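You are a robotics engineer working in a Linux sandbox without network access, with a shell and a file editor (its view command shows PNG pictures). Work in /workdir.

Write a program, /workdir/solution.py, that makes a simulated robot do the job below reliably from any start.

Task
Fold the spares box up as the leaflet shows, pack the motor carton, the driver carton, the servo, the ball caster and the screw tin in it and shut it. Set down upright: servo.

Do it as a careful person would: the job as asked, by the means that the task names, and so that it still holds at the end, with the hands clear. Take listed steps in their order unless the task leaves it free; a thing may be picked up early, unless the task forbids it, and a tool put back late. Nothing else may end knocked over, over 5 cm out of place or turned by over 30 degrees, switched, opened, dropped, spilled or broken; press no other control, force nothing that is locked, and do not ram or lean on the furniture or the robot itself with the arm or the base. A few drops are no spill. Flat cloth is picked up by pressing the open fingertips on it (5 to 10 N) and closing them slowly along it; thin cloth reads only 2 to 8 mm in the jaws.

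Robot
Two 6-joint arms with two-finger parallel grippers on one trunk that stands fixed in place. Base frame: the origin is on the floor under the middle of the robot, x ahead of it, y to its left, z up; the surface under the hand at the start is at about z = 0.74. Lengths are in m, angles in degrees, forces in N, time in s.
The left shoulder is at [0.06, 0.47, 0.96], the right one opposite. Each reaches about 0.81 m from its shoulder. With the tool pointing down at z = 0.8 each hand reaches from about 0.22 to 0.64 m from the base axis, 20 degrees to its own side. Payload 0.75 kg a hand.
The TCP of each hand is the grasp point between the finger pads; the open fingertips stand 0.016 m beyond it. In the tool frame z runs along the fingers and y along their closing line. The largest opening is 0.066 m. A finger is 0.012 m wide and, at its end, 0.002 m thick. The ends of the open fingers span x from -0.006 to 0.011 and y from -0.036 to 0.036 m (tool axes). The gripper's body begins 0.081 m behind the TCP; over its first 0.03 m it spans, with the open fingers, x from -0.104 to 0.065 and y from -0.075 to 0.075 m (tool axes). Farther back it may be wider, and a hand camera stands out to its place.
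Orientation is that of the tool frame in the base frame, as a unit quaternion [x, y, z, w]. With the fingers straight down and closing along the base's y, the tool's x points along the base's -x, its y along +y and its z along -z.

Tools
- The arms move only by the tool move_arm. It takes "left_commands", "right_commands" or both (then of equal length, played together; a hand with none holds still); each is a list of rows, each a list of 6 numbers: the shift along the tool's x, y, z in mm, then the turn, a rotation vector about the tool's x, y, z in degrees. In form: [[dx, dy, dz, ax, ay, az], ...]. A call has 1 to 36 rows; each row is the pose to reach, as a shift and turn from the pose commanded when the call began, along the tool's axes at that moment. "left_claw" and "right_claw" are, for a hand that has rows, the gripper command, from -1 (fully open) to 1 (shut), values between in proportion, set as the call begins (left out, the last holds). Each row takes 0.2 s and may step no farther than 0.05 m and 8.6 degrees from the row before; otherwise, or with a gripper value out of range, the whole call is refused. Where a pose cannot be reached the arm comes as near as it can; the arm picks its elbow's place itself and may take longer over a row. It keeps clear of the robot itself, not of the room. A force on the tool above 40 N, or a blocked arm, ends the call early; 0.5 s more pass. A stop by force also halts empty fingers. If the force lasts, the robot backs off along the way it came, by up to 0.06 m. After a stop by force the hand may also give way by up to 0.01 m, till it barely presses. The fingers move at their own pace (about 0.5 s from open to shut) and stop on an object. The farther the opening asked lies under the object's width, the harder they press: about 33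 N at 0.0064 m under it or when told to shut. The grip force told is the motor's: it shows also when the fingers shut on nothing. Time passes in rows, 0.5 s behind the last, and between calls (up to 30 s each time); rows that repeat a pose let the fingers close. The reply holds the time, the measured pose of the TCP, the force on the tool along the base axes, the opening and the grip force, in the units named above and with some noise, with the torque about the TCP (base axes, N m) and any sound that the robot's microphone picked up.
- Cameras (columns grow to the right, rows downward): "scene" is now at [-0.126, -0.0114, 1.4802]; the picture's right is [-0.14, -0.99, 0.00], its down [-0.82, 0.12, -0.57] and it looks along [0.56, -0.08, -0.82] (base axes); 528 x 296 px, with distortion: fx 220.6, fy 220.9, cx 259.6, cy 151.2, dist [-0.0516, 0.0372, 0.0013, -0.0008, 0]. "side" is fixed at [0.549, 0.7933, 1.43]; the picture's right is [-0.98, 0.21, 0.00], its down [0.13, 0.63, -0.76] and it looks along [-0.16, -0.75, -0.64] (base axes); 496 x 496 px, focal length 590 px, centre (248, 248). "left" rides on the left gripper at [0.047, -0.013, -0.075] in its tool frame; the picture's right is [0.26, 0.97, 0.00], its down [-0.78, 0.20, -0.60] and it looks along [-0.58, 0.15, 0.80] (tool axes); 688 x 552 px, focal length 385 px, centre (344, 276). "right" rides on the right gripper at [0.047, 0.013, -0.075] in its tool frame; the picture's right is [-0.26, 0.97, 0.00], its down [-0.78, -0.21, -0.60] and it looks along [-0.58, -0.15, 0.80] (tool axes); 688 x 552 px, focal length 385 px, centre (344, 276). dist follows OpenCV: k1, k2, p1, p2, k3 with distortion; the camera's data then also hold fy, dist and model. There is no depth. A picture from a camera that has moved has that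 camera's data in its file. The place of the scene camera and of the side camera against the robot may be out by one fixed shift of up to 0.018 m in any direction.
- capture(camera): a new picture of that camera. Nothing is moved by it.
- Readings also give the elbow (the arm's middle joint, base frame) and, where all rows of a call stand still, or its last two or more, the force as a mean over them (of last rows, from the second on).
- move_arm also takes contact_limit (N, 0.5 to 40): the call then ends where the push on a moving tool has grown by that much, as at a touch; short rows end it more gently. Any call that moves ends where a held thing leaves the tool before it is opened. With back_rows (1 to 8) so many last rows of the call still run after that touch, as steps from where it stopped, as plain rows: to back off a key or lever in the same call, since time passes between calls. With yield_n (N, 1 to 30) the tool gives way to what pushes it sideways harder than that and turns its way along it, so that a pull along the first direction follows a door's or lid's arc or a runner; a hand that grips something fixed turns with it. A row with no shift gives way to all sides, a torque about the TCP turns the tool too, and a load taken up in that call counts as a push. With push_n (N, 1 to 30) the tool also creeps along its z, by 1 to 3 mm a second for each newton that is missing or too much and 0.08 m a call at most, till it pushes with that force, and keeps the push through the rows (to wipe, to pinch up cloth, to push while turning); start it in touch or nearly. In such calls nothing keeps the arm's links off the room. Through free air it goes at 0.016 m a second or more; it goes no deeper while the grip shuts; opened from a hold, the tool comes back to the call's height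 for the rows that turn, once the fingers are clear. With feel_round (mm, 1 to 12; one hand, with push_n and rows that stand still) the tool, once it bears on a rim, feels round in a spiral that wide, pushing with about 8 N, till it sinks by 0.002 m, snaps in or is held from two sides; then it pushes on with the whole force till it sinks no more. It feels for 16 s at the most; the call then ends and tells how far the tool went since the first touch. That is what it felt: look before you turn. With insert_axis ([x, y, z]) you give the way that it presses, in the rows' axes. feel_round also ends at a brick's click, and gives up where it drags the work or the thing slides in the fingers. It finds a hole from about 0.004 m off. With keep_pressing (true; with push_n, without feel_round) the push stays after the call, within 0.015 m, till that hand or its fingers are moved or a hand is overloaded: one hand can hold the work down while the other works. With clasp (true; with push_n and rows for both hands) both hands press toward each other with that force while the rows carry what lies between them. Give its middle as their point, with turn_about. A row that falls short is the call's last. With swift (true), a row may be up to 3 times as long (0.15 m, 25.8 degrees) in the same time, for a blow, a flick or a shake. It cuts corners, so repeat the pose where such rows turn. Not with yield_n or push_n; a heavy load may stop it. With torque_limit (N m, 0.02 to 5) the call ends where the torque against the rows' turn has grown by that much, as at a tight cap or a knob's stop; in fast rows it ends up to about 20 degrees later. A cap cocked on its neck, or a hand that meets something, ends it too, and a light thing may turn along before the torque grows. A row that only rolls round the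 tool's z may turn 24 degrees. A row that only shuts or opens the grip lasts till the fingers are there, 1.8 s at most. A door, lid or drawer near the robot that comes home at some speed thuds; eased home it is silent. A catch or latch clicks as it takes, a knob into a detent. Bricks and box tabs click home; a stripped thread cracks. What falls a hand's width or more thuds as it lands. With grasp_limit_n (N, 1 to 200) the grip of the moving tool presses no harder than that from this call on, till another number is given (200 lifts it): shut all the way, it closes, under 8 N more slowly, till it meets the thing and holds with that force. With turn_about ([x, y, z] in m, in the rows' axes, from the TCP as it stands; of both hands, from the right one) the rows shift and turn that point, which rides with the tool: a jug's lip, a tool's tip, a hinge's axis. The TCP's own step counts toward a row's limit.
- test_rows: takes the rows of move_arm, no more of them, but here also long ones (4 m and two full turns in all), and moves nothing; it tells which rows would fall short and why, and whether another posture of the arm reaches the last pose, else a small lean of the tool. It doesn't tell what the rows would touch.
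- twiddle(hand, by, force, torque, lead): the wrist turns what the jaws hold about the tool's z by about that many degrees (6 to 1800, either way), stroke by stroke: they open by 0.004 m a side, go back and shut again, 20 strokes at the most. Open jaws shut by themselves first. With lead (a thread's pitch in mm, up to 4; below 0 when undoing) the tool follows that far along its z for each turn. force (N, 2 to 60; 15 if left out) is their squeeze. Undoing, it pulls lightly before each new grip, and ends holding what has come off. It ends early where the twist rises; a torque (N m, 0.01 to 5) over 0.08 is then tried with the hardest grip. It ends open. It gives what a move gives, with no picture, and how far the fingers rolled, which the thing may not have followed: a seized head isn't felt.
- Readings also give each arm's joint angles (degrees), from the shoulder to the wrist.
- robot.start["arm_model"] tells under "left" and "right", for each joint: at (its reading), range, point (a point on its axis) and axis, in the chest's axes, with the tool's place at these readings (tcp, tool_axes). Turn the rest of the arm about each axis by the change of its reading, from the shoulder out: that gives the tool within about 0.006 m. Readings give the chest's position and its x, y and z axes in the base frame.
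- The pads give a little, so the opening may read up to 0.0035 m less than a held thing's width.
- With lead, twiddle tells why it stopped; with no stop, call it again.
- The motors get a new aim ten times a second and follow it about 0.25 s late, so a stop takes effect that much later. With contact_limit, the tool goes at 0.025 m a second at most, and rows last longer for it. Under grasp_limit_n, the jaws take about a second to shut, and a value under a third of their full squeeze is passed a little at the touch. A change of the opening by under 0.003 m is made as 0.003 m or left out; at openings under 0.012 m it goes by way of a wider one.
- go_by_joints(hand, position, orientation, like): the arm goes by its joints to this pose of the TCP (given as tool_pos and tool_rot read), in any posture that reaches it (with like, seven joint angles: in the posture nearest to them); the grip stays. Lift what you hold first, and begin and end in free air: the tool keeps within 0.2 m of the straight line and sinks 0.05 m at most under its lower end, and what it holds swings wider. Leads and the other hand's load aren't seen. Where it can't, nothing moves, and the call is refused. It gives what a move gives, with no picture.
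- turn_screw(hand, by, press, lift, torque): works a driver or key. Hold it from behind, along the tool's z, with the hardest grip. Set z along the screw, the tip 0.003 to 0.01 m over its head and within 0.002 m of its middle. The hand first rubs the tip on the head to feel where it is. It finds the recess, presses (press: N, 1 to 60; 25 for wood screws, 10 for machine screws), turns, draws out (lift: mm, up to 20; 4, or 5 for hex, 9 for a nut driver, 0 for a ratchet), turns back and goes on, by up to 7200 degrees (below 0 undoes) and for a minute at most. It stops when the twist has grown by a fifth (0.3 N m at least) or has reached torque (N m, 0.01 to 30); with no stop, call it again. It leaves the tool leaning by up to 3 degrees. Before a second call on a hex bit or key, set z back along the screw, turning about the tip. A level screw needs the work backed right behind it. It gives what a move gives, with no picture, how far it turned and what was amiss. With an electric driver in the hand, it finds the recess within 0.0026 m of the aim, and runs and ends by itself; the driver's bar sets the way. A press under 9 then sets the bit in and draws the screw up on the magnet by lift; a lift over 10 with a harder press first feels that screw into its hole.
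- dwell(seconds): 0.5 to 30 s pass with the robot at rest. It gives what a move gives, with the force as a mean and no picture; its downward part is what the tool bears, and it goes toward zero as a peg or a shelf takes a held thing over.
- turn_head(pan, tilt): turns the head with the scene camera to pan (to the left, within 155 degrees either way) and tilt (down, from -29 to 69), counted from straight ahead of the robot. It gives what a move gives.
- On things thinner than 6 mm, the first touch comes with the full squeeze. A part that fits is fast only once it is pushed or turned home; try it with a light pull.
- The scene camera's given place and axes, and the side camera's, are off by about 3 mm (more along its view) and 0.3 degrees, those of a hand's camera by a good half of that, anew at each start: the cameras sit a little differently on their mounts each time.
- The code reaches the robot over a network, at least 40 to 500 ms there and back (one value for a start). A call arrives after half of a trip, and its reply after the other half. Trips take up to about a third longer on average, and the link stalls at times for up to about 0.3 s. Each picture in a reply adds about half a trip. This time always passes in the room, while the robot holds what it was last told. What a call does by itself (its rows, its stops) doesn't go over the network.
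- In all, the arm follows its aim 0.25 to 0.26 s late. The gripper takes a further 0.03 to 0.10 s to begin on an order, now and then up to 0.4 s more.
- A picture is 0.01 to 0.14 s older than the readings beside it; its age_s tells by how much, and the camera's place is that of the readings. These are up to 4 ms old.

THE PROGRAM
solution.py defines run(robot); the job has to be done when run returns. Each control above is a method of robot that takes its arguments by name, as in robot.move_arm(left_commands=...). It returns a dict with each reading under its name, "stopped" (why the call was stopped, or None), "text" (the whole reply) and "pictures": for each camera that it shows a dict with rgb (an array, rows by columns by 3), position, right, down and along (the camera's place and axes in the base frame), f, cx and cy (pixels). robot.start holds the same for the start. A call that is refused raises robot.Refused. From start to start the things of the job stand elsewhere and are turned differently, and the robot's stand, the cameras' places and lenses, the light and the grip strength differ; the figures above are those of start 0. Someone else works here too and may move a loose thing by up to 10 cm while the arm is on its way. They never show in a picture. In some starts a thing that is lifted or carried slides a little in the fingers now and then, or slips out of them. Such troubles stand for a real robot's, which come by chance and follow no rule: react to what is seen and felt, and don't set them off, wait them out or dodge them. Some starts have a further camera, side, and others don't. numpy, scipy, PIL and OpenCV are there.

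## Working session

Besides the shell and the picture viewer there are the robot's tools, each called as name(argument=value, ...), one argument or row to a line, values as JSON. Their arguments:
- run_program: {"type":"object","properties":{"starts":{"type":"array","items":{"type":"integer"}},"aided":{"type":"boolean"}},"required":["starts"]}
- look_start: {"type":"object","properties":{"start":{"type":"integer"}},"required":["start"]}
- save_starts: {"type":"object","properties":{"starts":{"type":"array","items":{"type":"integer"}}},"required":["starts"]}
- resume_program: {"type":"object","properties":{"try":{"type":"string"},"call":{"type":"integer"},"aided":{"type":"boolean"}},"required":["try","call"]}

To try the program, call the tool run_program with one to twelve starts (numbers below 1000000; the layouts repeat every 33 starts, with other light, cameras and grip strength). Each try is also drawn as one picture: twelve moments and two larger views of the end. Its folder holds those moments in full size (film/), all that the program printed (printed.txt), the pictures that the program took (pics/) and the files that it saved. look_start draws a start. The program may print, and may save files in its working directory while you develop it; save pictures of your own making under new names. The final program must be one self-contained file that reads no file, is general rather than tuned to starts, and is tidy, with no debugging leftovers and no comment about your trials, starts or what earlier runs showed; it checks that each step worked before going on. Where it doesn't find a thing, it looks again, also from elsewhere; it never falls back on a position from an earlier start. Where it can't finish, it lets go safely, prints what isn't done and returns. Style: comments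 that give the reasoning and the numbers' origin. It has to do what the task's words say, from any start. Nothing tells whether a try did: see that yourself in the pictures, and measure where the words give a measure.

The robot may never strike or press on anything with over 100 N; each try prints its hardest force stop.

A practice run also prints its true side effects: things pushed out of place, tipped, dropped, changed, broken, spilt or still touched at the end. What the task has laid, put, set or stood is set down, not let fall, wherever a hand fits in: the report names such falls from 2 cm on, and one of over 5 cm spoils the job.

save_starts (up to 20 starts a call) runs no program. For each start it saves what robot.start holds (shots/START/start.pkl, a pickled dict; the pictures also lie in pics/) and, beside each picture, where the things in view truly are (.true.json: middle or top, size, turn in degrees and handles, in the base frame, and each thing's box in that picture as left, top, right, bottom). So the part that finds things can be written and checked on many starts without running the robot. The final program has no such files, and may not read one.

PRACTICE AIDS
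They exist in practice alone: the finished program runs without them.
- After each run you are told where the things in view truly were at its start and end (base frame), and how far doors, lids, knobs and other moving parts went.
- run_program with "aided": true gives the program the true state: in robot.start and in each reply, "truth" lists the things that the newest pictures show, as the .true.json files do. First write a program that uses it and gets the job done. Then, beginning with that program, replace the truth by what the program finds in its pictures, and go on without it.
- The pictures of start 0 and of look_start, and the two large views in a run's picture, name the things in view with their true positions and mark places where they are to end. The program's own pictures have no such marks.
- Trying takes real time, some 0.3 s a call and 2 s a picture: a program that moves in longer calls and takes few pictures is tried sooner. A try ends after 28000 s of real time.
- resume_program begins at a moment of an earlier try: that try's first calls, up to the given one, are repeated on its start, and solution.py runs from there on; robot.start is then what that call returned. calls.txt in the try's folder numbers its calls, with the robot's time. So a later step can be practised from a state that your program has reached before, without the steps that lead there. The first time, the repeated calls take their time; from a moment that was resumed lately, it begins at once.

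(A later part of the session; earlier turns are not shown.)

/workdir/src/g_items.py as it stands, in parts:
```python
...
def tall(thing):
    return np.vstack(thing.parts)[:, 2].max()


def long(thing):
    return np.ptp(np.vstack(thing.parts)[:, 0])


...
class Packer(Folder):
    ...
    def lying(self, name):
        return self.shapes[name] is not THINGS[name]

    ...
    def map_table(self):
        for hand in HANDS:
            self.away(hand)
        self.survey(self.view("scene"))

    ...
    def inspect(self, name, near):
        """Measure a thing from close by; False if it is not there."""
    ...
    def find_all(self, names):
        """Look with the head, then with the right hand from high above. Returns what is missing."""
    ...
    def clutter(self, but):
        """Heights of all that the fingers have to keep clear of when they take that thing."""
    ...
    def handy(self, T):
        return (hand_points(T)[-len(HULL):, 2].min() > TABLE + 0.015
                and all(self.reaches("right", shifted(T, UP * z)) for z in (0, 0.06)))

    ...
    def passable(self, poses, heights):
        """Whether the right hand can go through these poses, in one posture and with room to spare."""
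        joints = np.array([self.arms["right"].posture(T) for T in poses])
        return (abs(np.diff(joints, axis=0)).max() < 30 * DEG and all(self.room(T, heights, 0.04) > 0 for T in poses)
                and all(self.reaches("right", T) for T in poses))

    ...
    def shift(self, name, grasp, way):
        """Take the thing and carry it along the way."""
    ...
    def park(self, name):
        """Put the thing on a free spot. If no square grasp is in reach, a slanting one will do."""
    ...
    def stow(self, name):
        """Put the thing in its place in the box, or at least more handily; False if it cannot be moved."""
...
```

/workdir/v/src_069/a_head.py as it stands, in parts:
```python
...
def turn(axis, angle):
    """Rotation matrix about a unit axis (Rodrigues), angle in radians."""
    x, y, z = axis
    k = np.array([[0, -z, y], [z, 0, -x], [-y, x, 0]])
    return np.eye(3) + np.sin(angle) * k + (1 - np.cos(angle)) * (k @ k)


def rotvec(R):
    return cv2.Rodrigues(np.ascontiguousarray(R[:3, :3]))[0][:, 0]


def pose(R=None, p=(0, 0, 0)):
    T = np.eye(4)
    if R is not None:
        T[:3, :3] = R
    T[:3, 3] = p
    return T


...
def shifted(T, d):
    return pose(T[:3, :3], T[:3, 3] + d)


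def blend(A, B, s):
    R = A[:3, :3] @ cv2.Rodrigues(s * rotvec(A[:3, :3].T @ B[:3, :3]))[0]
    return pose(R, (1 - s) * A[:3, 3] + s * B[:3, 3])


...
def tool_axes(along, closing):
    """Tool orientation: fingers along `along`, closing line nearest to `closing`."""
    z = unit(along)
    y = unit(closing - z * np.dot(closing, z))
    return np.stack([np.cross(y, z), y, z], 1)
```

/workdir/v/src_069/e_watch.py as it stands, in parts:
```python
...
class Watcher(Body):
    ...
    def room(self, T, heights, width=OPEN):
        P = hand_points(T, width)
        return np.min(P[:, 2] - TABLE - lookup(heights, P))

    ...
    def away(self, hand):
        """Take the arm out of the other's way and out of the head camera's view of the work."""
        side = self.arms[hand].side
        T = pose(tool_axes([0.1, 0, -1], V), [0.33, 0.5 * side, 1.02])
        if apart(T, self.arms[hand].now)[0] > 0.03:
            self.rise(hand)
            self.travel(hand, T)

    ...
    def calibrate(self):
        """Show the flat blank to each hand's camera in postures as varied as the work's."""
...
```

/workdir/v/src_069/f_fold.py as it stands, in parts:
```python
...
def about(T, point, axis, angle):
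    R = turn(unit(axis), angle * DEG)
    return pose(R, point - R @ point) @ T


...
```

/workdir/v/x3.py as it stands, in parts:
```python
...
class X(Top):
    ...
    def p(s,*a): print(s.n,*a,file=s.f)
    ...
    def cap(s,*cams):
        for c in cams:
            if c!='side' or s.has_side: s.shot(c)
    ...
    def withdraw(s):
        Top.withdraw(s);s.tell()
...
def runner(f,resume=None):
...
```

```bash
cd /workdir; cat src/f_fold.py
```

```text
# ---------------------------------------------------------------- folding

def lean(du=0.0, dv=0.0):
    """Direction of the fingers when the hand leans over towards +u and +v (degrees)."""
    return -unit([np.tan(du * DEG), np.tan(dv * DEG), 1])


def about(T, point, axis, angle):
    R = turn(unit(axis), angle * DEG)
    return pose(R, point - R @ point) @ T


def rest(bent):
    """Angle to which a crease springs back after it was bent that far (measured on this card)."""
    return 0.55 * bent - 4


def fingertip(side, width):
    """End of one finger's pad in the tool frame."""
    return TIP + (0, side * width / 2, 0)


class Folder(Watcher):
    """The steps that turn the blank into a box. self.box is its pose, self.angles its creases."""

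    def at(self, p, along, closing, tip=TIP):
        """Tool pose that puts `tip` on the point p (mm); all directions in the box frame."""
        R = self.box[:3, :3] @ tool_axes(along, closing)
        return pose(R, apply(self.box, np.divide(p, 1000)) - R @ tip)

    def where(self, hand, tip=TIP):
        return apply(inv(self.box) @ self.arms[hand].now, tip) * 1000

    def spot(self, panel, point, angle=None):
        """A point of the flat blank where it is now, or with that panel folded to `angle`."""
        angles = self.angles if angle is None else {**self.angles, panel: angle}
        return apply(fold(angles)[panel], point)

    def come(self, hand, T, width, way=UP, check=True):
        """Cross over above everything, see that the box is still there, and come straight to T."""
        self.rise(hand)
        self.travel(hand, self.above(T, way, 0.04))
        if check:
            self.check_box()
        self.follow({hand: [T]}, claws={hand: width}, free=True, grasp_limit_n=200)
        if check:
            self.check_box()

    def pin(self, hand, point, along, closing, force=10, width=0):
        """Hold the card down on the table with the shut fingers."""
        self.come(hand, self.at([*point, 14], along, closing), width)
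        self.follow({hand: [self.at([*point, 6], along, closing)]}, push={hand: -UP * force})

    def drag(self, places):
        """Press the open fingertips on the flat blank's middle and lead it through these poses."""
        hand, arm = "left", self.arms["left"]
        out = apply(self.box, [0, 0.035, 0]) - arm.shoulder
        out = self.box[:3, :3].T @ unit(out * (1, 1, 0))
        for back in (0, 15, 30, 45):
            T = self.at([0, 35 if self.angles['side', FAR] < 45 else 15, CARD], np.tan(back * DEG) * out - Z, np.cross(Z, out))
            poses = [B @ inv(self.box) @ T for B in places]
            if all(self.reaches(hand, shifted(P, UP * 0.04)) for P in [T, *poses]):
                break
        self.come(hand, shifted(T, UP * 0.01), OPEN)
        self.follow({hand: [T]}, step=0.004, push={hand: -UP * 7})
        self.follow({hand: poses}, step=0.015, push={hand: -UP * 7}, hold=2, onward=True)
        short = (poses[-1] - arm.now)[:3, 3] * (1, 1, 0)        # the table's friction holds it back
        self.follow({hand: [shifted(poses[-1], np.clip(short, -0.015, 0.015))]}, onward=True, push={hand: -UP * 7})
        self.box = places[-1]

    def pinch(self, crease, out, length, closing, roll=44):
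        """Bend a short panel up from flat: one finger holds its parent down, the other
        presses on its edge, and the hand rolls about the first."""
        hand = "left"
        arm, side = self.arms[hand], np.sign(closing @ out)
        width = min(OPEN, (length + 13) / 1000)
        slant = 2.8 / (length + 10)     # the outer finger reaches down beside the card
        inside = np.r_[crease, CARD] - 8 * out
        T = self.at(inside, -Z - slant * out, closing, fingertip(-side, width))
        self.come(hand, shifted(T, UP * 0.011), width)
        self.settle(hand, shifted(T, UP * 0.007))
        self.follow({hand: [T]}, step=0.004, push={hand: -UP * 4})
        self.note("down %s %s" % (self.where(hand, fingertip(-side, width)).round(1), self.where(hand, fingertip(side, width)).round(1)))
        self.grip(hand, 0, rows=6, grasp_limit_n=5)
        self.note("shut %s %s" % (self.where(hand, fingertip(-side, arm.width)).round(1), self.where(hand, fingertip(side, arm.width)).round(1)))
        self.follow({hand: [T]}, step=0.004, push={hand: -UP * 14})
        self.grip(hand, 0, grasp_limit_n=8)
        pivot, axis = apply(arm.now, fingertip(-side, arm.width)), self.box[:3, :3] @ np.cross(out, Z)
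        turns = [about(arm.now, pivot, axis, a) for a in np.r_[np.arange(1, 8), np.linspace(8, roll, 8)]]
        self.follow({hand: turns}, step=0.004, push={hand: -UP * 14})
        self.note("pinched", hand)
        self.follow({hand: [shifted(arm.now, UP * 0.004)]}, hold=0)
        self.follow({hand: [shifted(arm.now, UP * 0.008)]}, claws={hand: OPEN}, grasp_limit_n=200)
        self.rise(hand)

    def roll(self, hand, crease, axis, angles, step=0.004, **extra):
        """Turn the hand, from its last aim, about a crease that lies on the table."""
        T, point = self.arms[hand].goal, apply(self.box, np.r_[crease, CARD / 2] / 1000)
        return self.follow({hand: [about(T, point, self.box[:3, :3] @ axis, a) for a in angles]},
                           step=step, onward=True, **extra)

    def tip_side(self, s):
        """Take the raised rear ear by its edges and tip the side wall up with it."""
        hand = "left"
        arm, start = self.arms[hand], self.angles["side", s]
        middle = self.spot(("ear", s, REAR), [115.5 * s, 98.5, CARD / 2])
        T = self.at([*middle[:2], 4.5], -Z, U)
        self.come(hand, shifted(T, UP * 0.011), 0.058)
        self.settle(hand, T)
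        # A wall that is already partly up may stand up between the closing jaws. They stop
        # short of clamping it, which would swing the whole blank round by the ear's angle.
        self.grip(hand, 0.013, rows=4)
        self.note("ear grip", hand)
        start, roll = (start, 54) if arm.width > 0.025 else (70, 40)
        self.roll(hand, (91.5 * s, 0), -s * V, np.linspace(0, roll, 10)[1:], push={hand: -UP * 3})
        self.take(self.robot.dwell(seconds=20 if start > 10 else 1))
        self.note("tipped", hand)
        # It is led back to where it rests; all the way if the wall has got between the jaws.
        back = min(0.45 * (start + roll) + 3, roll) if arm.width > 0.02 else roll
        self.roll(hand, (91.5 * s, 0), s * V, np.linspace(0, back, 5)[1:], step=0.008)
        self.grip(hand, 0.056)
        self.follow({hand: [shifted(arm.now, -arm.now[:3, 2] * 0.06)]})
        return rest(start + roll)

    def crease_side(self, s, place, roll=47):
        """Close the jaws on the side wall, which stands it up, and lay it over far beyond that."""
        hand = "left"
        edge = self.spot(("side", s), [137.5 * s, 0, 0])[0]
        middle = s * max(91.5, abs(edge) + 7 - 33)
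        T = self.at([middle, 0, CARD], -Z, U)
        self.come(hand, shifted(T, UP * 0.011), OPEN)
        self.follow({hand: [T]}, step=0.004, push={hand: -UP * 3})
        self.grip(hand, 0, rows=5)
        self.note("clamped", hand)
        self.carry(hand, place)
        self.roll(hand, (middle, 0), -s * V, np.linspace(0, roll, 10)[1:], push={hand: -UP * 5})
        self.note("over", hand)
        self.take(self.robot.dwell(seconds=30))
        self.note("held", hand)
        self.roll(hand, (middle, 0), s * V, np.linspace(0, roll + 3, 8)[1:], step=0.008)
        self.grip(hand, 0.04)
        self.rise(hand)

    def haul(self, place):
        """Take a standing side wall between the pads, which squares the box to them, and slide it."""
        goal = on_table(*place)
        for hand, s, du in product(HANDS, (FAR, NEAR), (0, 30, 55)):
            wall = fold({("side", s): max(self.angles["side", s], 78)})["side", s]
            side = self.arms[hand].side
            T = self.at(apply(wall, [112 * s, 20 * side, CARD / 2]),
                        -s * wall[:3, 0] - np.tan(du * DEG) * side * V, side * -s * wall[:3, 2])
            if self.angles["side", s] > 65 and all(self.reaches(hand, B @ inv(self.box) @ shifted(T, UP * z))
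                                                   for B in (self.box, goal) for z in (0, 0.06)):
                self.come(hand, T, 0.05)
                self.grip(hand, 0, rows=4)
                self.carry(hand, place)
                self.grip(hand, 0.024)
                return True
        return False

    def hold_ear(self, s, e, side, angle):
        """Tool pose with that ear between the pads; the wrist has the ear's whole turn before it."""
        frame = fold({("side", s): side, ("ear", s, e): angle})["ear", s, e]
        return self.at(apply(frame, [117.5 * s, 111.5 * e, CARD / 2]), -s * frame[:3, 0], -e * frame[:3, 2])

    def crease_ear(self, s, e, to=142):
        """Clamp the ear of a standing side wall and turn it in with the wrist, well past its place."""
        hand, side, start = "left", max(self.angles["side", s], 78), self.angles["ear", s, e]
        self.come(hand, self.hold_ear(s, e, side, start), 0.05, check=False)
        self.grip(hand, 0, rows=4)
        self.note("ear clamp", hand)
        if self.arms[hand].width < 0.001:
            self.rise(hand)
            return False
        self.follow({hand: [self.hold_ear(s, e, np.interp(a, [start, start + 40], [side, 87]), a)
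                            for a in np.linspace(start, to, 22)]}, step=0.008)
        held = self.arms[hand].width > 0.001
        self.take(self.robot.dwell(seconds=20))
        self.note("ear over", hand)
        self.follow({hand: [self.hold_ear(s, e, np.interp(a, [80, to], [side, 87]), a)
                            for a in np.linspace(to, 80, 9)]}, step=0.01)
        self.grip(hand, 0.024)
        self.rise(hand)
        return held

    def set_crease(self, e, ear, roll):
        """Hold the box by an ear and tip it over its front or rear edge: the table bends that crease."""
        hand, side = "left", ("side", ear[1])
        self.come(hand, self.hold_ear(*ear[1:], self.angles[side], self.angles[ear]), 0.04)
        self.grip(hand, 0)
        self.follow({hand: [self.hold_ear(*ear[1:], 88, 90)]}, step=0.005)
        self.roll(hand, (0, 76.5 * e), -e * U, np.linspace(0, roll, 12)[1:], step=0.015)
        self.take(self.robot.dwell(seconds=20))
        self.note("tipped", hand)
        self.roll(hand, (0, 76.5 * e), e * U, np.linspace(0, roll, 12)[1:], step=0.02)
        self.grip(hand, 0.024)
        self.rise(hand)

    def hold_side(self, place):
        """Take the near side wall and keep it upright, and the box down at its place."""
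        wall = fold({("side", NEAR): 88.5})["side", NEAR]

        def hold(out=0):
            return self.at(apply(wall, [-106, 28, CARD / 2 - out]), wall[:3, 0] - 0.5 * V, wall[:3, 2])

        self.come("left", hold(4), 0.036)
        self.grip("left", 0)
        self.box = on_table(*place)
        self.follow({"left": [hold()]}, step=0.01)
        self.settle("left", hold())
        self.follow({"left": [hold()]}, push={"left": -UP * 7})

    def roll_front(self):
        """The upper finger turns the inner wall over while the lower one backs the front wall."""
        hand = "right"
        start = [self.angles[n] for n in ("front", "rim", "inner")]

        def upper(angles, tilt, width, reach=35, back=0):
            edge = apply(fold(dict(zip(("front", "rim", "inner"), angles)))["inner"], [-20, -171.7, 0])
            slope = max(110 - tilt, sum(angles))
            reach = np.interp(sum(angles), [50, 90], [28, reach])
            tip = edge + (43.2 - reach) * np.array([0, np.cos(slope * DEG), -np.sin(slope * DEG)]) - back * V
            return self.at(tip, lean(0, -tilt), V, fingertip(1, width))

        def ahead(*stages):
            """A wall that has sprung back from an earlier try is past the first stages."""
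            return [upper(*stage) for stage in stages if sum(stage[0]) > sum(start) + 4]

        if sum(start) < 66:
            self.come(hand, upper(start, 38, 0, back=14), 0, check=False)
            self.follow({hand: [upper(start, 38, 0), *ahead(((35, 7, 6), 38, 0)), upper((50, 11, 9), 38, 0)]}, step=0.008)
            self.note("third", hand)
            self.follow({hand: [upper((50, 11, 9), 38, 0.044)]}, onward=True, hold=2, relax=False)
            self.follow({hand: ahead(((58, 15, 12), 38, 0.044), ((65, 20, 15), 38, 0.044))},
                        step=0.008, onward=True, claws={hand: 0.044})
        else:
            self.come(hand, upper(start, 38, 0.044, back=14), 0.044, check=False)
            self.follow({hand: [upper(start, 38, 0.044)]}, step=0.008)
        self.note("half", hand)
        push = self.press(hand, ahead(*[(a, t, 0.044) for a, t in (
            ((71, 24, 19), 40), ((77, 28, 23), 42), ((81, 33, 27), 44), ((84, 37, 30), 44), ((86, 42, 36), 34),
            ((87, 48, 42), 25), ((88, 52, 46), 21), ((88, 56, 50), 19))]), self.box[:3, :3] @ (0, 2, -1))
        push = self.press(hand, [upper(a, t, 0.034, r) for a, t, r in (
            ((88, 60, 54), 16, 28), ((88, 66, 60), 16, 30), ((88, 72, 66), 16, 32))], push, claws={hand: 0.034})
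        self.press(hand, [upper((88, 72, 66), t, 0.034, 32) for t in (8, 0)], push)

    def squeeze_front(self):
        """Reach down past the inner wall's edge, where the lever is longest, and shut the jaws."""
        hand, arm = "right", self.arms["right"]
        for pull in (0, 6, 12):
            self.press(hand, [self.at([-20, -63, z], -Z, V) for z in (18, 12, 7, 5)], (0, 0, -3), claws={hand: 0.033})
            self.note("narrow", hand)
            self.follow({hand: [self.at([-20, -73, 5], -Z, V)] * 3}, claws={hand: 0}, onward=True, hold=3, firm=False,
                        push={hand: self.box[:3, :3] @ (0, -pull, -3)})
            self.note("squeezed", hand)
            if arm.width < 0.0115:      # three layers of card
                return True
        return False

    def lock_tabs(self):
        """The squeezed wall has its tabs over the slots. Rolling the hand inwards shears it: the
        inner pad takes the inner half down, and the tabs click in at about 10 degrees."""
        hand, arm = "right", self.arms["right"]
        # The arm is nearly stretched, so the wrist stays where it is and the box slides instead.
        poses = [self.at([-20, -73 - WRIST * 1000 * a * DEG, 10], lean(0, a), V) for a in range(0, 17, 4)]
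        if self.where(hand)[2] < 7:     # on the floor, the inner finger could not sink
            self.grip(hand, 0.013)
            self.follow({hand: poses[:1]})
            self.grip(hand, 0)
        self.grip("left", 0.024)
        self.away("left")
        for _ in range(3):
            self.grip(hand, 0, grasp_limit_n=200)
            self.follow({hand: poses}, step=0.008, push={hand: -UP * 4}, firm=False, onward=True, hold=2)
            self.note("slid", hand)
            self.grip(hand, 0, grasp_limit_n=5)
            self.follow({hand: poses[::-1]}, step=0.015, push={hand: -UP * 2}, firm=False, onward=True)
            if self.locked:
                break

    def leave_front(self):
        """A wall that springs open between the pads would be lifted along, so they open wide."""
        self.follow({"right": [self.arms["right"].now]}, claws={"right": OPEN}, grasp_limit_n=200, hold=4)
        self.away("right")

    @property
    def locked(self):
        """Each of the front wall's two tabs clicks as it goes into its slot."""
        return self.clicks >= 2

    def take_front(self, hand, u=0, height=22):
        """Clamp the standing front wall from above. True if it is as thin as it should be."""
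        self.come(hand, self.at([u, -73, height], -Z, V), 0.03)
        self.grip(hand, 0)
        return 0.006 < self.arms[hand].width < 0.0115

    def carry(self, hand, place):
        """Slide the box, which that hand holds, to a place (x, y, turn) and keep it down there."""
        goal = pose(turn(UP, place[2] * DEG), (*place[:2], TABLE))
        T = goal @ inv(self.box) @ self.arms[hand].goal
        self.follow({hand: [T]}, step=0.02)
        self.settle(hand, T)
        self.box = goal

    def set_back(self, place, roll=88):
        """Tip the tray over its rear edge, so that the table bends the back wall up."""
        hand = "left"
        self.take_front(hand)
        self.carry(hand, place)
        self.roll(hand, (0, 76.5), -U, np.linspace(0, roll, 16)[1:], step=0.02)
        self.take(self.robot.dwell(seconds=20))
        self.note("tipped", hand)
        self.roll(hand, (0, 76.5), U, np.linspace(0, roll, 16)[1:], step=0.025)
        self.grip(hand, 0.04)
        self.rise(hand)

    def hold_wing(self, s, angle, skew=25, back=0.0):
        frame = fold({**self.angles, ("wing", s): angle})["wing", s]
        along = -frame[:3, :3] @ (np.cos(skew * DEG) * V + np.sin(skew * DEG) * s * U)
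        return self.at(apply(frame, [114 * s, 230, CARD / 2]) - back * along, along, s * frame[:3, 2])

    def crease_wing(self, s, to=150):
        """Clamp the wing from the lid's free end and turn it in with the wrist."""
        hand, start = "left", max(self.angles["wing", s], 15 * s)
        T = self.hold_wing(s, start)
        self.come(hand, T, 0.056, way=-T[:3, 2], check=False)
        self.grip(hand, 0)
        self.note("wing clamp", hand)
        self.follow({hand: [self.hold_wing(s, a) for a in np.linspace(start, to, 24)]}, step=0.008)
        self.note("wing over", hand)
        held = self.arms[hand].width > 0.001
        self.take(self.robot.dwell(seconds=20))
        self.follow({hand: [self.hold_wing(s, a) for a in np.linspace(to, 88, 10)]}, step=0.01)
        self.grip(hand, 0.024)
        self.follow({hand: [self.hold_wing(s, 88, back=70)]})
        return held

    def hold_flap(self, back, angle, off=0.0):
        frame = fold({"back": back, "flap": angle})["flap"]
        return self.at(apply(frame, [0, 285 + off, CARD / 2]), -frame[:3, 1], -frame[:3, 2])

    def crease_flap(self, to=106):
        """Clamp the flap from its free edge and turn it over the lid."""
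        hand, back = "left", self.angles["back"] + 0.75 * self.angles["lid"]
        T = self.hold_flap(back, 10)
        self.come(hand, T, 0.056, way=-T[:3, 2], check=False)
        self.grip(hand, 0)
        self.note("flap clamp", hand)
        if self.arms[hand].width < 0.001:
            raise Upset("the flap is not between the fingers")
        self.follow({hand: [self.hold_flap(back, a) for a in np.linspace(10, to, 24)]}, step=0.02)
        self.note("flap over", hand)
        # Folded over the lid, the flap hardly shows against it; the jaws tell that it has come along.
        self.angles["flap"] = 62 if self.arms[hand].width > 0.001 else 20
        self.take(self.robot.dwell(seconds=20))
        self.follow({hand: [self.hold_flap(back, a) for a in np.linspace(to, 62, 8)]}, step=0.02)
        self.grip(hand, 0.024)
        self.follow({hand: [self.hold_flap(back, 62, 60)]})

    def behind_lid(self, back, lid, off=0.0):
        """The shut fingers against the lid; close to its hinge if that is already creased."""
        frame = fold({"back": back, "lid": lid})["lid"]
        pitch = np.interp(back + lid, [35, 100], [5, 35]) * DEG
        reach = np.interp(lid, [15, 40], [np.interp(back + lid, [50, 100], [232, 205]), 138])
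        return self.at(apply(frame, [0, reach, -off]), [0, -np.cos(pitch), -np.sin(pitch)], -Z)

    def span(self, point, lid, way, width):
        """One fingertip on a point, and the other on the lid, that `way` along it from there."""
        frame = fold({"back": 90, "lid": lid})["lid"]
        _, v, z = apply(inv(frame), point)
        closing = way * unit(point - apply(frame, [0, v + way * np.sqrt((1000 * width) ** 2 - z ** 2), 0]))
        return self.at(point, np.cross(closing, U), closing, fingertip(way, width))

    def over_hinge(self, lid, off=0.0):
        return self.span(np.array([0, 78.5 + off, 36]), lid, 1, 0.06)

    def over_flap(self, lid, flap):
        return self.span(apply(fold({"back": 90, "lid": lid, "flap": flap})["flap"], [0, 286, 0]), lid, -1, 0.047)

    def before_front(self, off=0.0, height=24):
        return self.at([0, -78.5 - off, height], lean(0, -45), -U)

    def lift_lid(self):
        """With the right hand holding the front wall, the left one pushes the back wall upright."""
        back, lid = self.angles["back"], self.angles["lid"]
        T = self.behind_lid(back, lid, 12)
        self.rise("left")
        self.travel("left", shifted(T, UP * 0.05 - T[:3, 2] * 0.1))
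        self.follow({"left": [shifted(T, -T[:3, 2] * 0.07), T]}, claws={"left": 0}, free=True)
        self.follow({"left": [self.behind_lid(b, np.interp(b, [back, back + 25], [lid, max(lid, 12)]))
                              for b in np.linspace(back, 90, 10)]}, step=0.015)
        self.note("up", "left")

    def lower_lid(self):
        """The left hand, astride the hinge, bends the lid over while the right one stops the box."""
        self.grip("right", 0.024)
        self.follow({"right": [shifted(self.arms["right"].now, UP * 0.05)]}, hold=0)
        self.follow({"right": [self.before_front(45, 75), self.before_front(25)]}, claws={"right": 0.06})
        self.follow({"right": [self.before_front(4)]}, step=0.006)
        self.settle("right", self.before_front(3))
        self.note("stop", "right")
        T, start = self.arms["left"].goal, np.clip(self.angles["lid"], 20, 50)
        self.follow({"left": [shifted(T, T[:3, 1] * 0.03)]}, claws={"left": 0.06}, step=0.01)
        self.follow({"left": [self.over_hinge(a, np.interp(a, [15, 50], [12, 0])) for a in np.linspace(start, 54, 8)]},
                    step=0.006, onward=True)
        self.press("left", [self.over_hinge(a) for a in (58, 60)], self.box[:3, :3] @ (0, -1, -2), most=10)
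        self.note("lid 60", "left")

    def tuck_flap(self):
        """The right hand, astride the lid's front edge, bends the flap in and leads it down."""
        hand, T = "right", self.over_flap(66, 62)
        self.follow({hand: [self.before_front(45, 60), self.at([0, -125, 140], -Z, V), shifted(T, UP * 0.055)]},
                    claws={hand: 0.047})
        self.follow({hand: [T]}, step=0.008)
        self.note("taken", hand)
        self.cap("side")
        self.follow({"left": [self.at([0, 78.5, 36], lean(0, 60), V, fingertip(1, 0.06))]}, step=0.01)
        self.note("backing", "left")
        push = (0, 0, -2)
        # The flap's edge passes the rim at 75 degrees. If it lands on it, it is bent in further.
        for flap in (114, 124):
            push = self.press(hand, [self.over_flap(68, flap - a) for a in (34, 18, 6, 0)], push)
            self.cap("side")
            poses = [self.over_flap(a, flap) for a in (71, 74, 77, 79, 79)]
            self.press(hand, poses, push)
            self.cap("side")
            self.note("entered", hand)
            if apply(self.arms[hand].now, TIP)[2] - apply(poses[-1], TIP)[2] < 0.004:
                break
        # The front finger has to come above the rim before the jaws open, or it would drag the box.
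        self.follow({hand: [self.at([0, -22, 68], lean(0, 3), V, fingertip(1, 0.047))]}, step=0.008, onward=True)

    def on_lid(self, height):
        return self.at([0, -22, height], lean(0, -5), V, fingertip(1, OPEN))

    def press_home(self):
        """Press the lid down with one finger. True if that gets down to the height of the walls."""
        hand = "right"
        self.press(hand, [self.on_lid(z) for z in (68, 57, 50, 47, 47)], (0, 0, -3), most=14, claws={hand: OPEN})
        self.note("home", hand)
        height = self.where(hand, fingertip(1, OPEN))[2]
        self.follow({hand: [self.on_lid(90)]}, step=0.012)
        return height < 54

    def seat_rim(self):
        """Gripping shears the front wall by the play of its tabs; a press on its top levels it."""
        hand, T = "right", self.at([0, -71, 48], lean(0, -5), -U)
        self.come(hand, shifted(T, UP * 0.012), OPEN, check=False)
        self.follow({hand: [shifted(T, UP * 0.001)]}, step=0.004)
        self.follow({hand: [T]}, push={hand: -UP * 15}, hold=4)
        self.note("seated", hand)
```

```bash
cd /workdir; cat v/t_right.py; cat v/chk.py; cat v/sum.sh; cat v/brief.sh; cat v/ed.py; cat v/show.py; ls runs | tail -15
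```

```text
"""dry run: a lying thing anywhere -> packed"""
from x3 import *
import time
run=sys.argv[1];M=load_marks(run);n=sorted(M)[-2];rng=np.random.default_rng(int(sys.argv[2]))
e=X.__new__(X);e.__dict__.update(M[n]);e.f=open('/dev/null','w')
first=M[sorted(M)[-3]]['things']
def shift(name,g,way):
    global o
    o+=' %s(%.2f,%.2f)'%('R%.0f'%g.lean if abs(way[0][2,2])<.5 else 'P%.0f'%(rotvec(way[-1])[2]/DEG) if way[-1][2,3]<TABLE+.001 else 'S',*way[-1][:2,3]);
    T=way[-1]
    e.things[name]=T
e.shift=shift
for k in range(int(sys.argv[3])):
    name=('servo','ball caster')[k%2];e.shapes=dict(THINGS);e.shapes[name]=LYING[name]
    e.packed={'screw tin'} if k%2 else set(THINGS)-{'servo'}
    e.things={n:e.slot(n) if n in e.packed else first[n] for n in THINGS}
    e.plain[:]=e.plain
    while True:
        T=on_table(rng.uniform(.28,.65),rng.uniform(e.seam,0.0),rng.uniform(0,360));e.things[name]=T
        if lookup(e.vacant(name)&(e.box_heights(3)==0),footprint(e.shapes[name],T)).all(): break
    o='%s (%.2f %.2f %.0f)'%(name[:4],*T[:2,3],rotvec(T)[2]/DEG);t=time.time()
    for _ in range(6):
        if not e.stow(name): o+=' STUCK';break
        if name in e.packed: break
    print(o,'' if name in e.packed else 'FAIL','%.0fs'%(time.time()-t),flush=True)
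from dev import *
from scipy.spatial import cKDTree
def _box(x,y,z,d=8):
    g=[np.linspace(a,b,max(2,int((b-a)/d)+1)) for a,b in (x,y,z)]
    P=np.stack(np.meshgrid(*g,indexing='ij'),-1).reshape(-1,3)
    on=np.any([(P[:,i]==g[i][0])|(P[:,i]==g[i][-1]) for i in range(3)],0)
    return P[on]
BODY=np.vstack([_box((-35,35),(-78,78),(-112,-75)),_box((-120,-55),(-22,22),(-150,-95)),_box((-55,-35),(-15,15),(-150,-112)),_box((40,65),(-28,28),(-100,-78)),_box((-30,30),(-30,30),(-200,-112))])
def fingers(w):
    P=[]
    for z in np.arange(16,-76,-4.):
        k=min((16-z)/76,1)
        for x in np.linspace(-6-28*k,11+17*k,4):
            for y in (0,2+26*k):
                P+=[(x,w/2+y,z),(x,-w/2-y,z)]
    return np.array(P)
def cloud(arm,q,w):
    T=arm.actual(q);_,pts,_=arm.chain(q)
    F=apply(T,fingers(w*1000)/1000);Bd=apply(T,BODY/1000)
    links=np.vstack([np.linspace(pts[4],pts[2],25),np.linspace(pts[2],pts[1],20)])
    return F,Bd,links
def panel_dist(P,name,frames):
    Q=apply(inv(frames[name]),P);poly=np.array(PANELS[name][3],np.float32)
    a=poly;b=np.roll(poly,-1,0);d=b-a
    t=np.clip(((Q[:,None,:2]-a)*d).sum(2)/(d*d).sum(1),0,1);e=np.linalg.norm(Q[:,None,:2]-a-t[...,None]*d,axis=2).min(1)
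    x,y=Q[:,0:1],Q[:,1:2];ins=(((a[:,1]>y)!=(b[:,1]>y))&(x<d[:,0]*(y-a[:,1])/np.where(d[:,1]==0,1e-9,d[:,1])+a[:,0])).sum(1)%2==1
    return np.hypot(np.where(ins,0,e),np.maximum(abs(Q[:,2]-1.5)-1.5,0))
def nm(n): return n if isinstance(n,str) else {-1:'n',1:'f'}[n[1]]+({'side':'S','wing':'W'}.get(n[0]) or {-1:'FE',1:'BE'}[n[2]])
def clearances(arms,qs,ws,B,angles,hands=HANDS,leaf=0.545):
    out={};C={h:cloud(arms[h],qs[h],ws[h]) for h in qs};fr=fold(angles)
    for h in hands:
        F,Bd,L=C[h];A=np.vstack([F,Bd]);k=h[0]+':';q=qs[h];a=arms[h]
        out[k+'table']=min(Bd[:,2].min(),L[:,2].min()-0.035)*1000-740
        m=(A[:,1]>-0.15)&(A[:,1]<0.45)&(A[:,2]<1.02)
        if m.any(): out[k+'leaf']=((leaf+(A[m,2]-.74)*.555-A[m,0])*0.875).min()*1000
        out[k+'plat']=np.hypot(np.maximum(A[:,0]-.175,0),np.maximum(A[:,2]-.833,0)).min()*1000
        out[k+'wristdeg']=abs(q[4])/DEG; out[k+'limdeg']=np.minimum(q-a.limits[:,0],a.limits[:,1]-q).min()/DEG
        out[k+'elbowdeg']=(q[2]-a.limits[2,0])/DEG
        Pb=apply(inv(B),Bd)*1000;Pf=apply(inv(B),F)*1000
        for n in PANELS:
            out[k+'body-'+nm(n)]=panel_dist(Pb,n,fr).min(); out[k+'fing-'+nm(n)]=panel_dist(Pf,n,fr).min()
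    if len(C)==2:
        l,r=C['left'],C['right'];tl,tr=cKDTree(np.vstack(l[:2])),cKDTree(np.vstack(r[:2]))
        out['hands']=1000*min(tl.query(np.vstack(r[:2]))[0].min(),tl.query(r[2])[0].min()-.035,tr.query(l[2])[0].min()-.035,cKDTree(l[2]).query(r[2])[0].min()-.07)
    return out
def brief(out,lim=15):
    return ' '.join('%s=%.0f'%(k,v) for k,v in out.items() if v<(6 if 'fing-' in k else 10 if 'elbow' in k else lim))
def merge(a,b):
    for k,v in b.items(): a[k]=min(a.get(k,1e9),v)
    return a
# sum.sh NNN : end state of each start
for d in /workdir/runs/$1_*; do echo "$(basename $d) $(grep -h '^[0-9]* things' $d/log.txt | tail -1 | cut -d' ' -f3- | tr -d ' ') $(grep -h '^[0-9]* {' $d/log.txt | grep -o "'\(rim\|inner\|lid\|flap\|back\)': [0-9]*" | tr -d "' " | tr '\n' ' ') $(grep -c UPSET $d/log.txt)U $(grep END $d/log.txt | cut -d' ' -f3-)"; done
# brief.sh RUN [from] [to]
awk -v a=${2:-0} -v b=${3:-99999} '$1>=a && $1<=b' /workdir/runs/$1/log.txt | grep -v "^[0-9]*   press\|in box.*False\|^[0-9]* \(down\|shut\|pinched\|held\|ear clamp\|ear over\|third\|half\|narrow\)" | sed -e 's/rim=90\/[0-9]* inner=90\/[0-9]* //' | cut -c1-${W:-150}
def sub(f,old,new):
    f='/workdir/src/'+f if '/' not in f else f
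    s=open(f).read();assert s.count(old)==1,(s.count(old),old[:60]);open(f,'w').write(s.replace(old,new))
"""show.py RUN:call[:x,y,size] ... -> pics/t.png"""
from x3 import *
tiles=[]
for a in sys.argv[1:]:
    run,n,*c=a.split(':');S=load_shots(run,lambda h:h['n']<=int(n) and h['n']>int(n)-4)[-1];im=S['pic']['rgb']
    if c: x,y,w=map(int,c[0].split(','));im=im[max(y-w,0):y+w,max(x-w,0):x+w]
    im=cv2.resize(im,(int(400*im.shape[1]/im.shape[0]),400)).copy();cv2.putText(im,'%s:%d'%(run[-3:],S['n']),(4,16),0,.6,(255,255,0),2);tiles.append(im)
W=1500;rows=[[]]
for t in tiles:
    if sum(x.shape[1] for x in rows[-1])+t.shape[1]>W: rows.append([])
    rows[-1].append(t)
rows=[np.hstack(r) for r in rows];w=max(r.shape[1] for r in rows)
cv2.imwrite('/workdir/pics/t.png',np.vstack([np.pad(r,((0,0),(0,w-r.shape[1]),(0,0))) for r in rows])[...,::-1])
066_start134
067_start134
068_start140
069_start141
069_start142
069_start143
069_start144
069_start145
069_start146
069_start147
069_start148
069_start149
069_start150
069_start154
069_start197
```

```bash
cd /workdir; cat > v/topple.py <<'EOF'
"""practice only: lay a thing on its side with the robot, then forget that it happened"""
from x3 import *
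def topple(e,name):
    for k in range(3):
        if name not in e.things: e.find_all([name])
        if name not in e.things or not e.inspect(name,e.things[name]): e.p('TOPPLE not found');return False
        if e.lying(name): return True
        thing=THINGS[name];H=e.clutter(name)
        for tilt,spin,flip in product((30,40,20),(0,180),(1,-1)):
            T=e.things[name]@pose(turn(UP,spin*DEG))
            R=tool_axes([0,np.sin(tilt*DEG),-np.cos(tilt*DEG)],flip*U)
            G=pose(R,np.array([0,0.001,0.4*tall(thing)])-R@TIP)
            edge=about(np.eye(4),V*thing.width/2,U,-70)
            poses=[shifted(T@blend(np.eye(4),edge,s),UP*0.02) for s in np.linspace(0,1,12)]
            goal=shifted(poses[-1],-UP*0.016)
            if e.room(T@G,H)>-0.003 and e.handy(T@G) and e.handy(goal@G) and e.passable([W@G for W in poses],H):
                was=e.things[name]
                e.shift(name,Grasp(0,T,G,thing.width if thing.round else long(thing),OPEN,tilt),[T,*poses,goal])
                e.things[name]=was;e.away('right');e.cap('scene');e.p('TOPPLED',name,e.tthings[name].get('tilt'),np.round(e.tthings[name]['centre'],3),e.tthings[name]['yaw']);return True
        e.p('TOPPLE parks');e.map_table()
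        if not e.park(name): break
    e.p('TOPPLE failed');return False
def short(e):
    e.calibrate();e.find_all(THINGS);e.map_table()
    for name in ('servo','ball caster'):
        try:
            if not topple(e,name): continue
            e.p('missing',e.find_all([name]))
            for k in range(4):
                if not e.inspect(name,e.things[name]) : break
                t=e.tthings[name];e.p('state',name,e.lying(name),t.get('tilt'),np.round(1000*(np.array(t['centre'])-(inv(e.gauge)@e.things[name])[:3,3])),t['yaw'],round(rotvec(e.things[name])[2]/DEG))
                if not e.lying(name): break
                e.map_table()
                if not e.stow(name): e.p('STUCK');break
                e.cap('right')
        except Upset as m:
            e.p('UPSET',m);e.withdraw()
    e.withdraw()
EOF
cat > solution.py <<'EOF'
import sys; sys.path.insert(0,'/workdir/v')
from topple import *
run=runner(short)
EOF
cd v; python -c "import topple"
```

```text
(no output)
```

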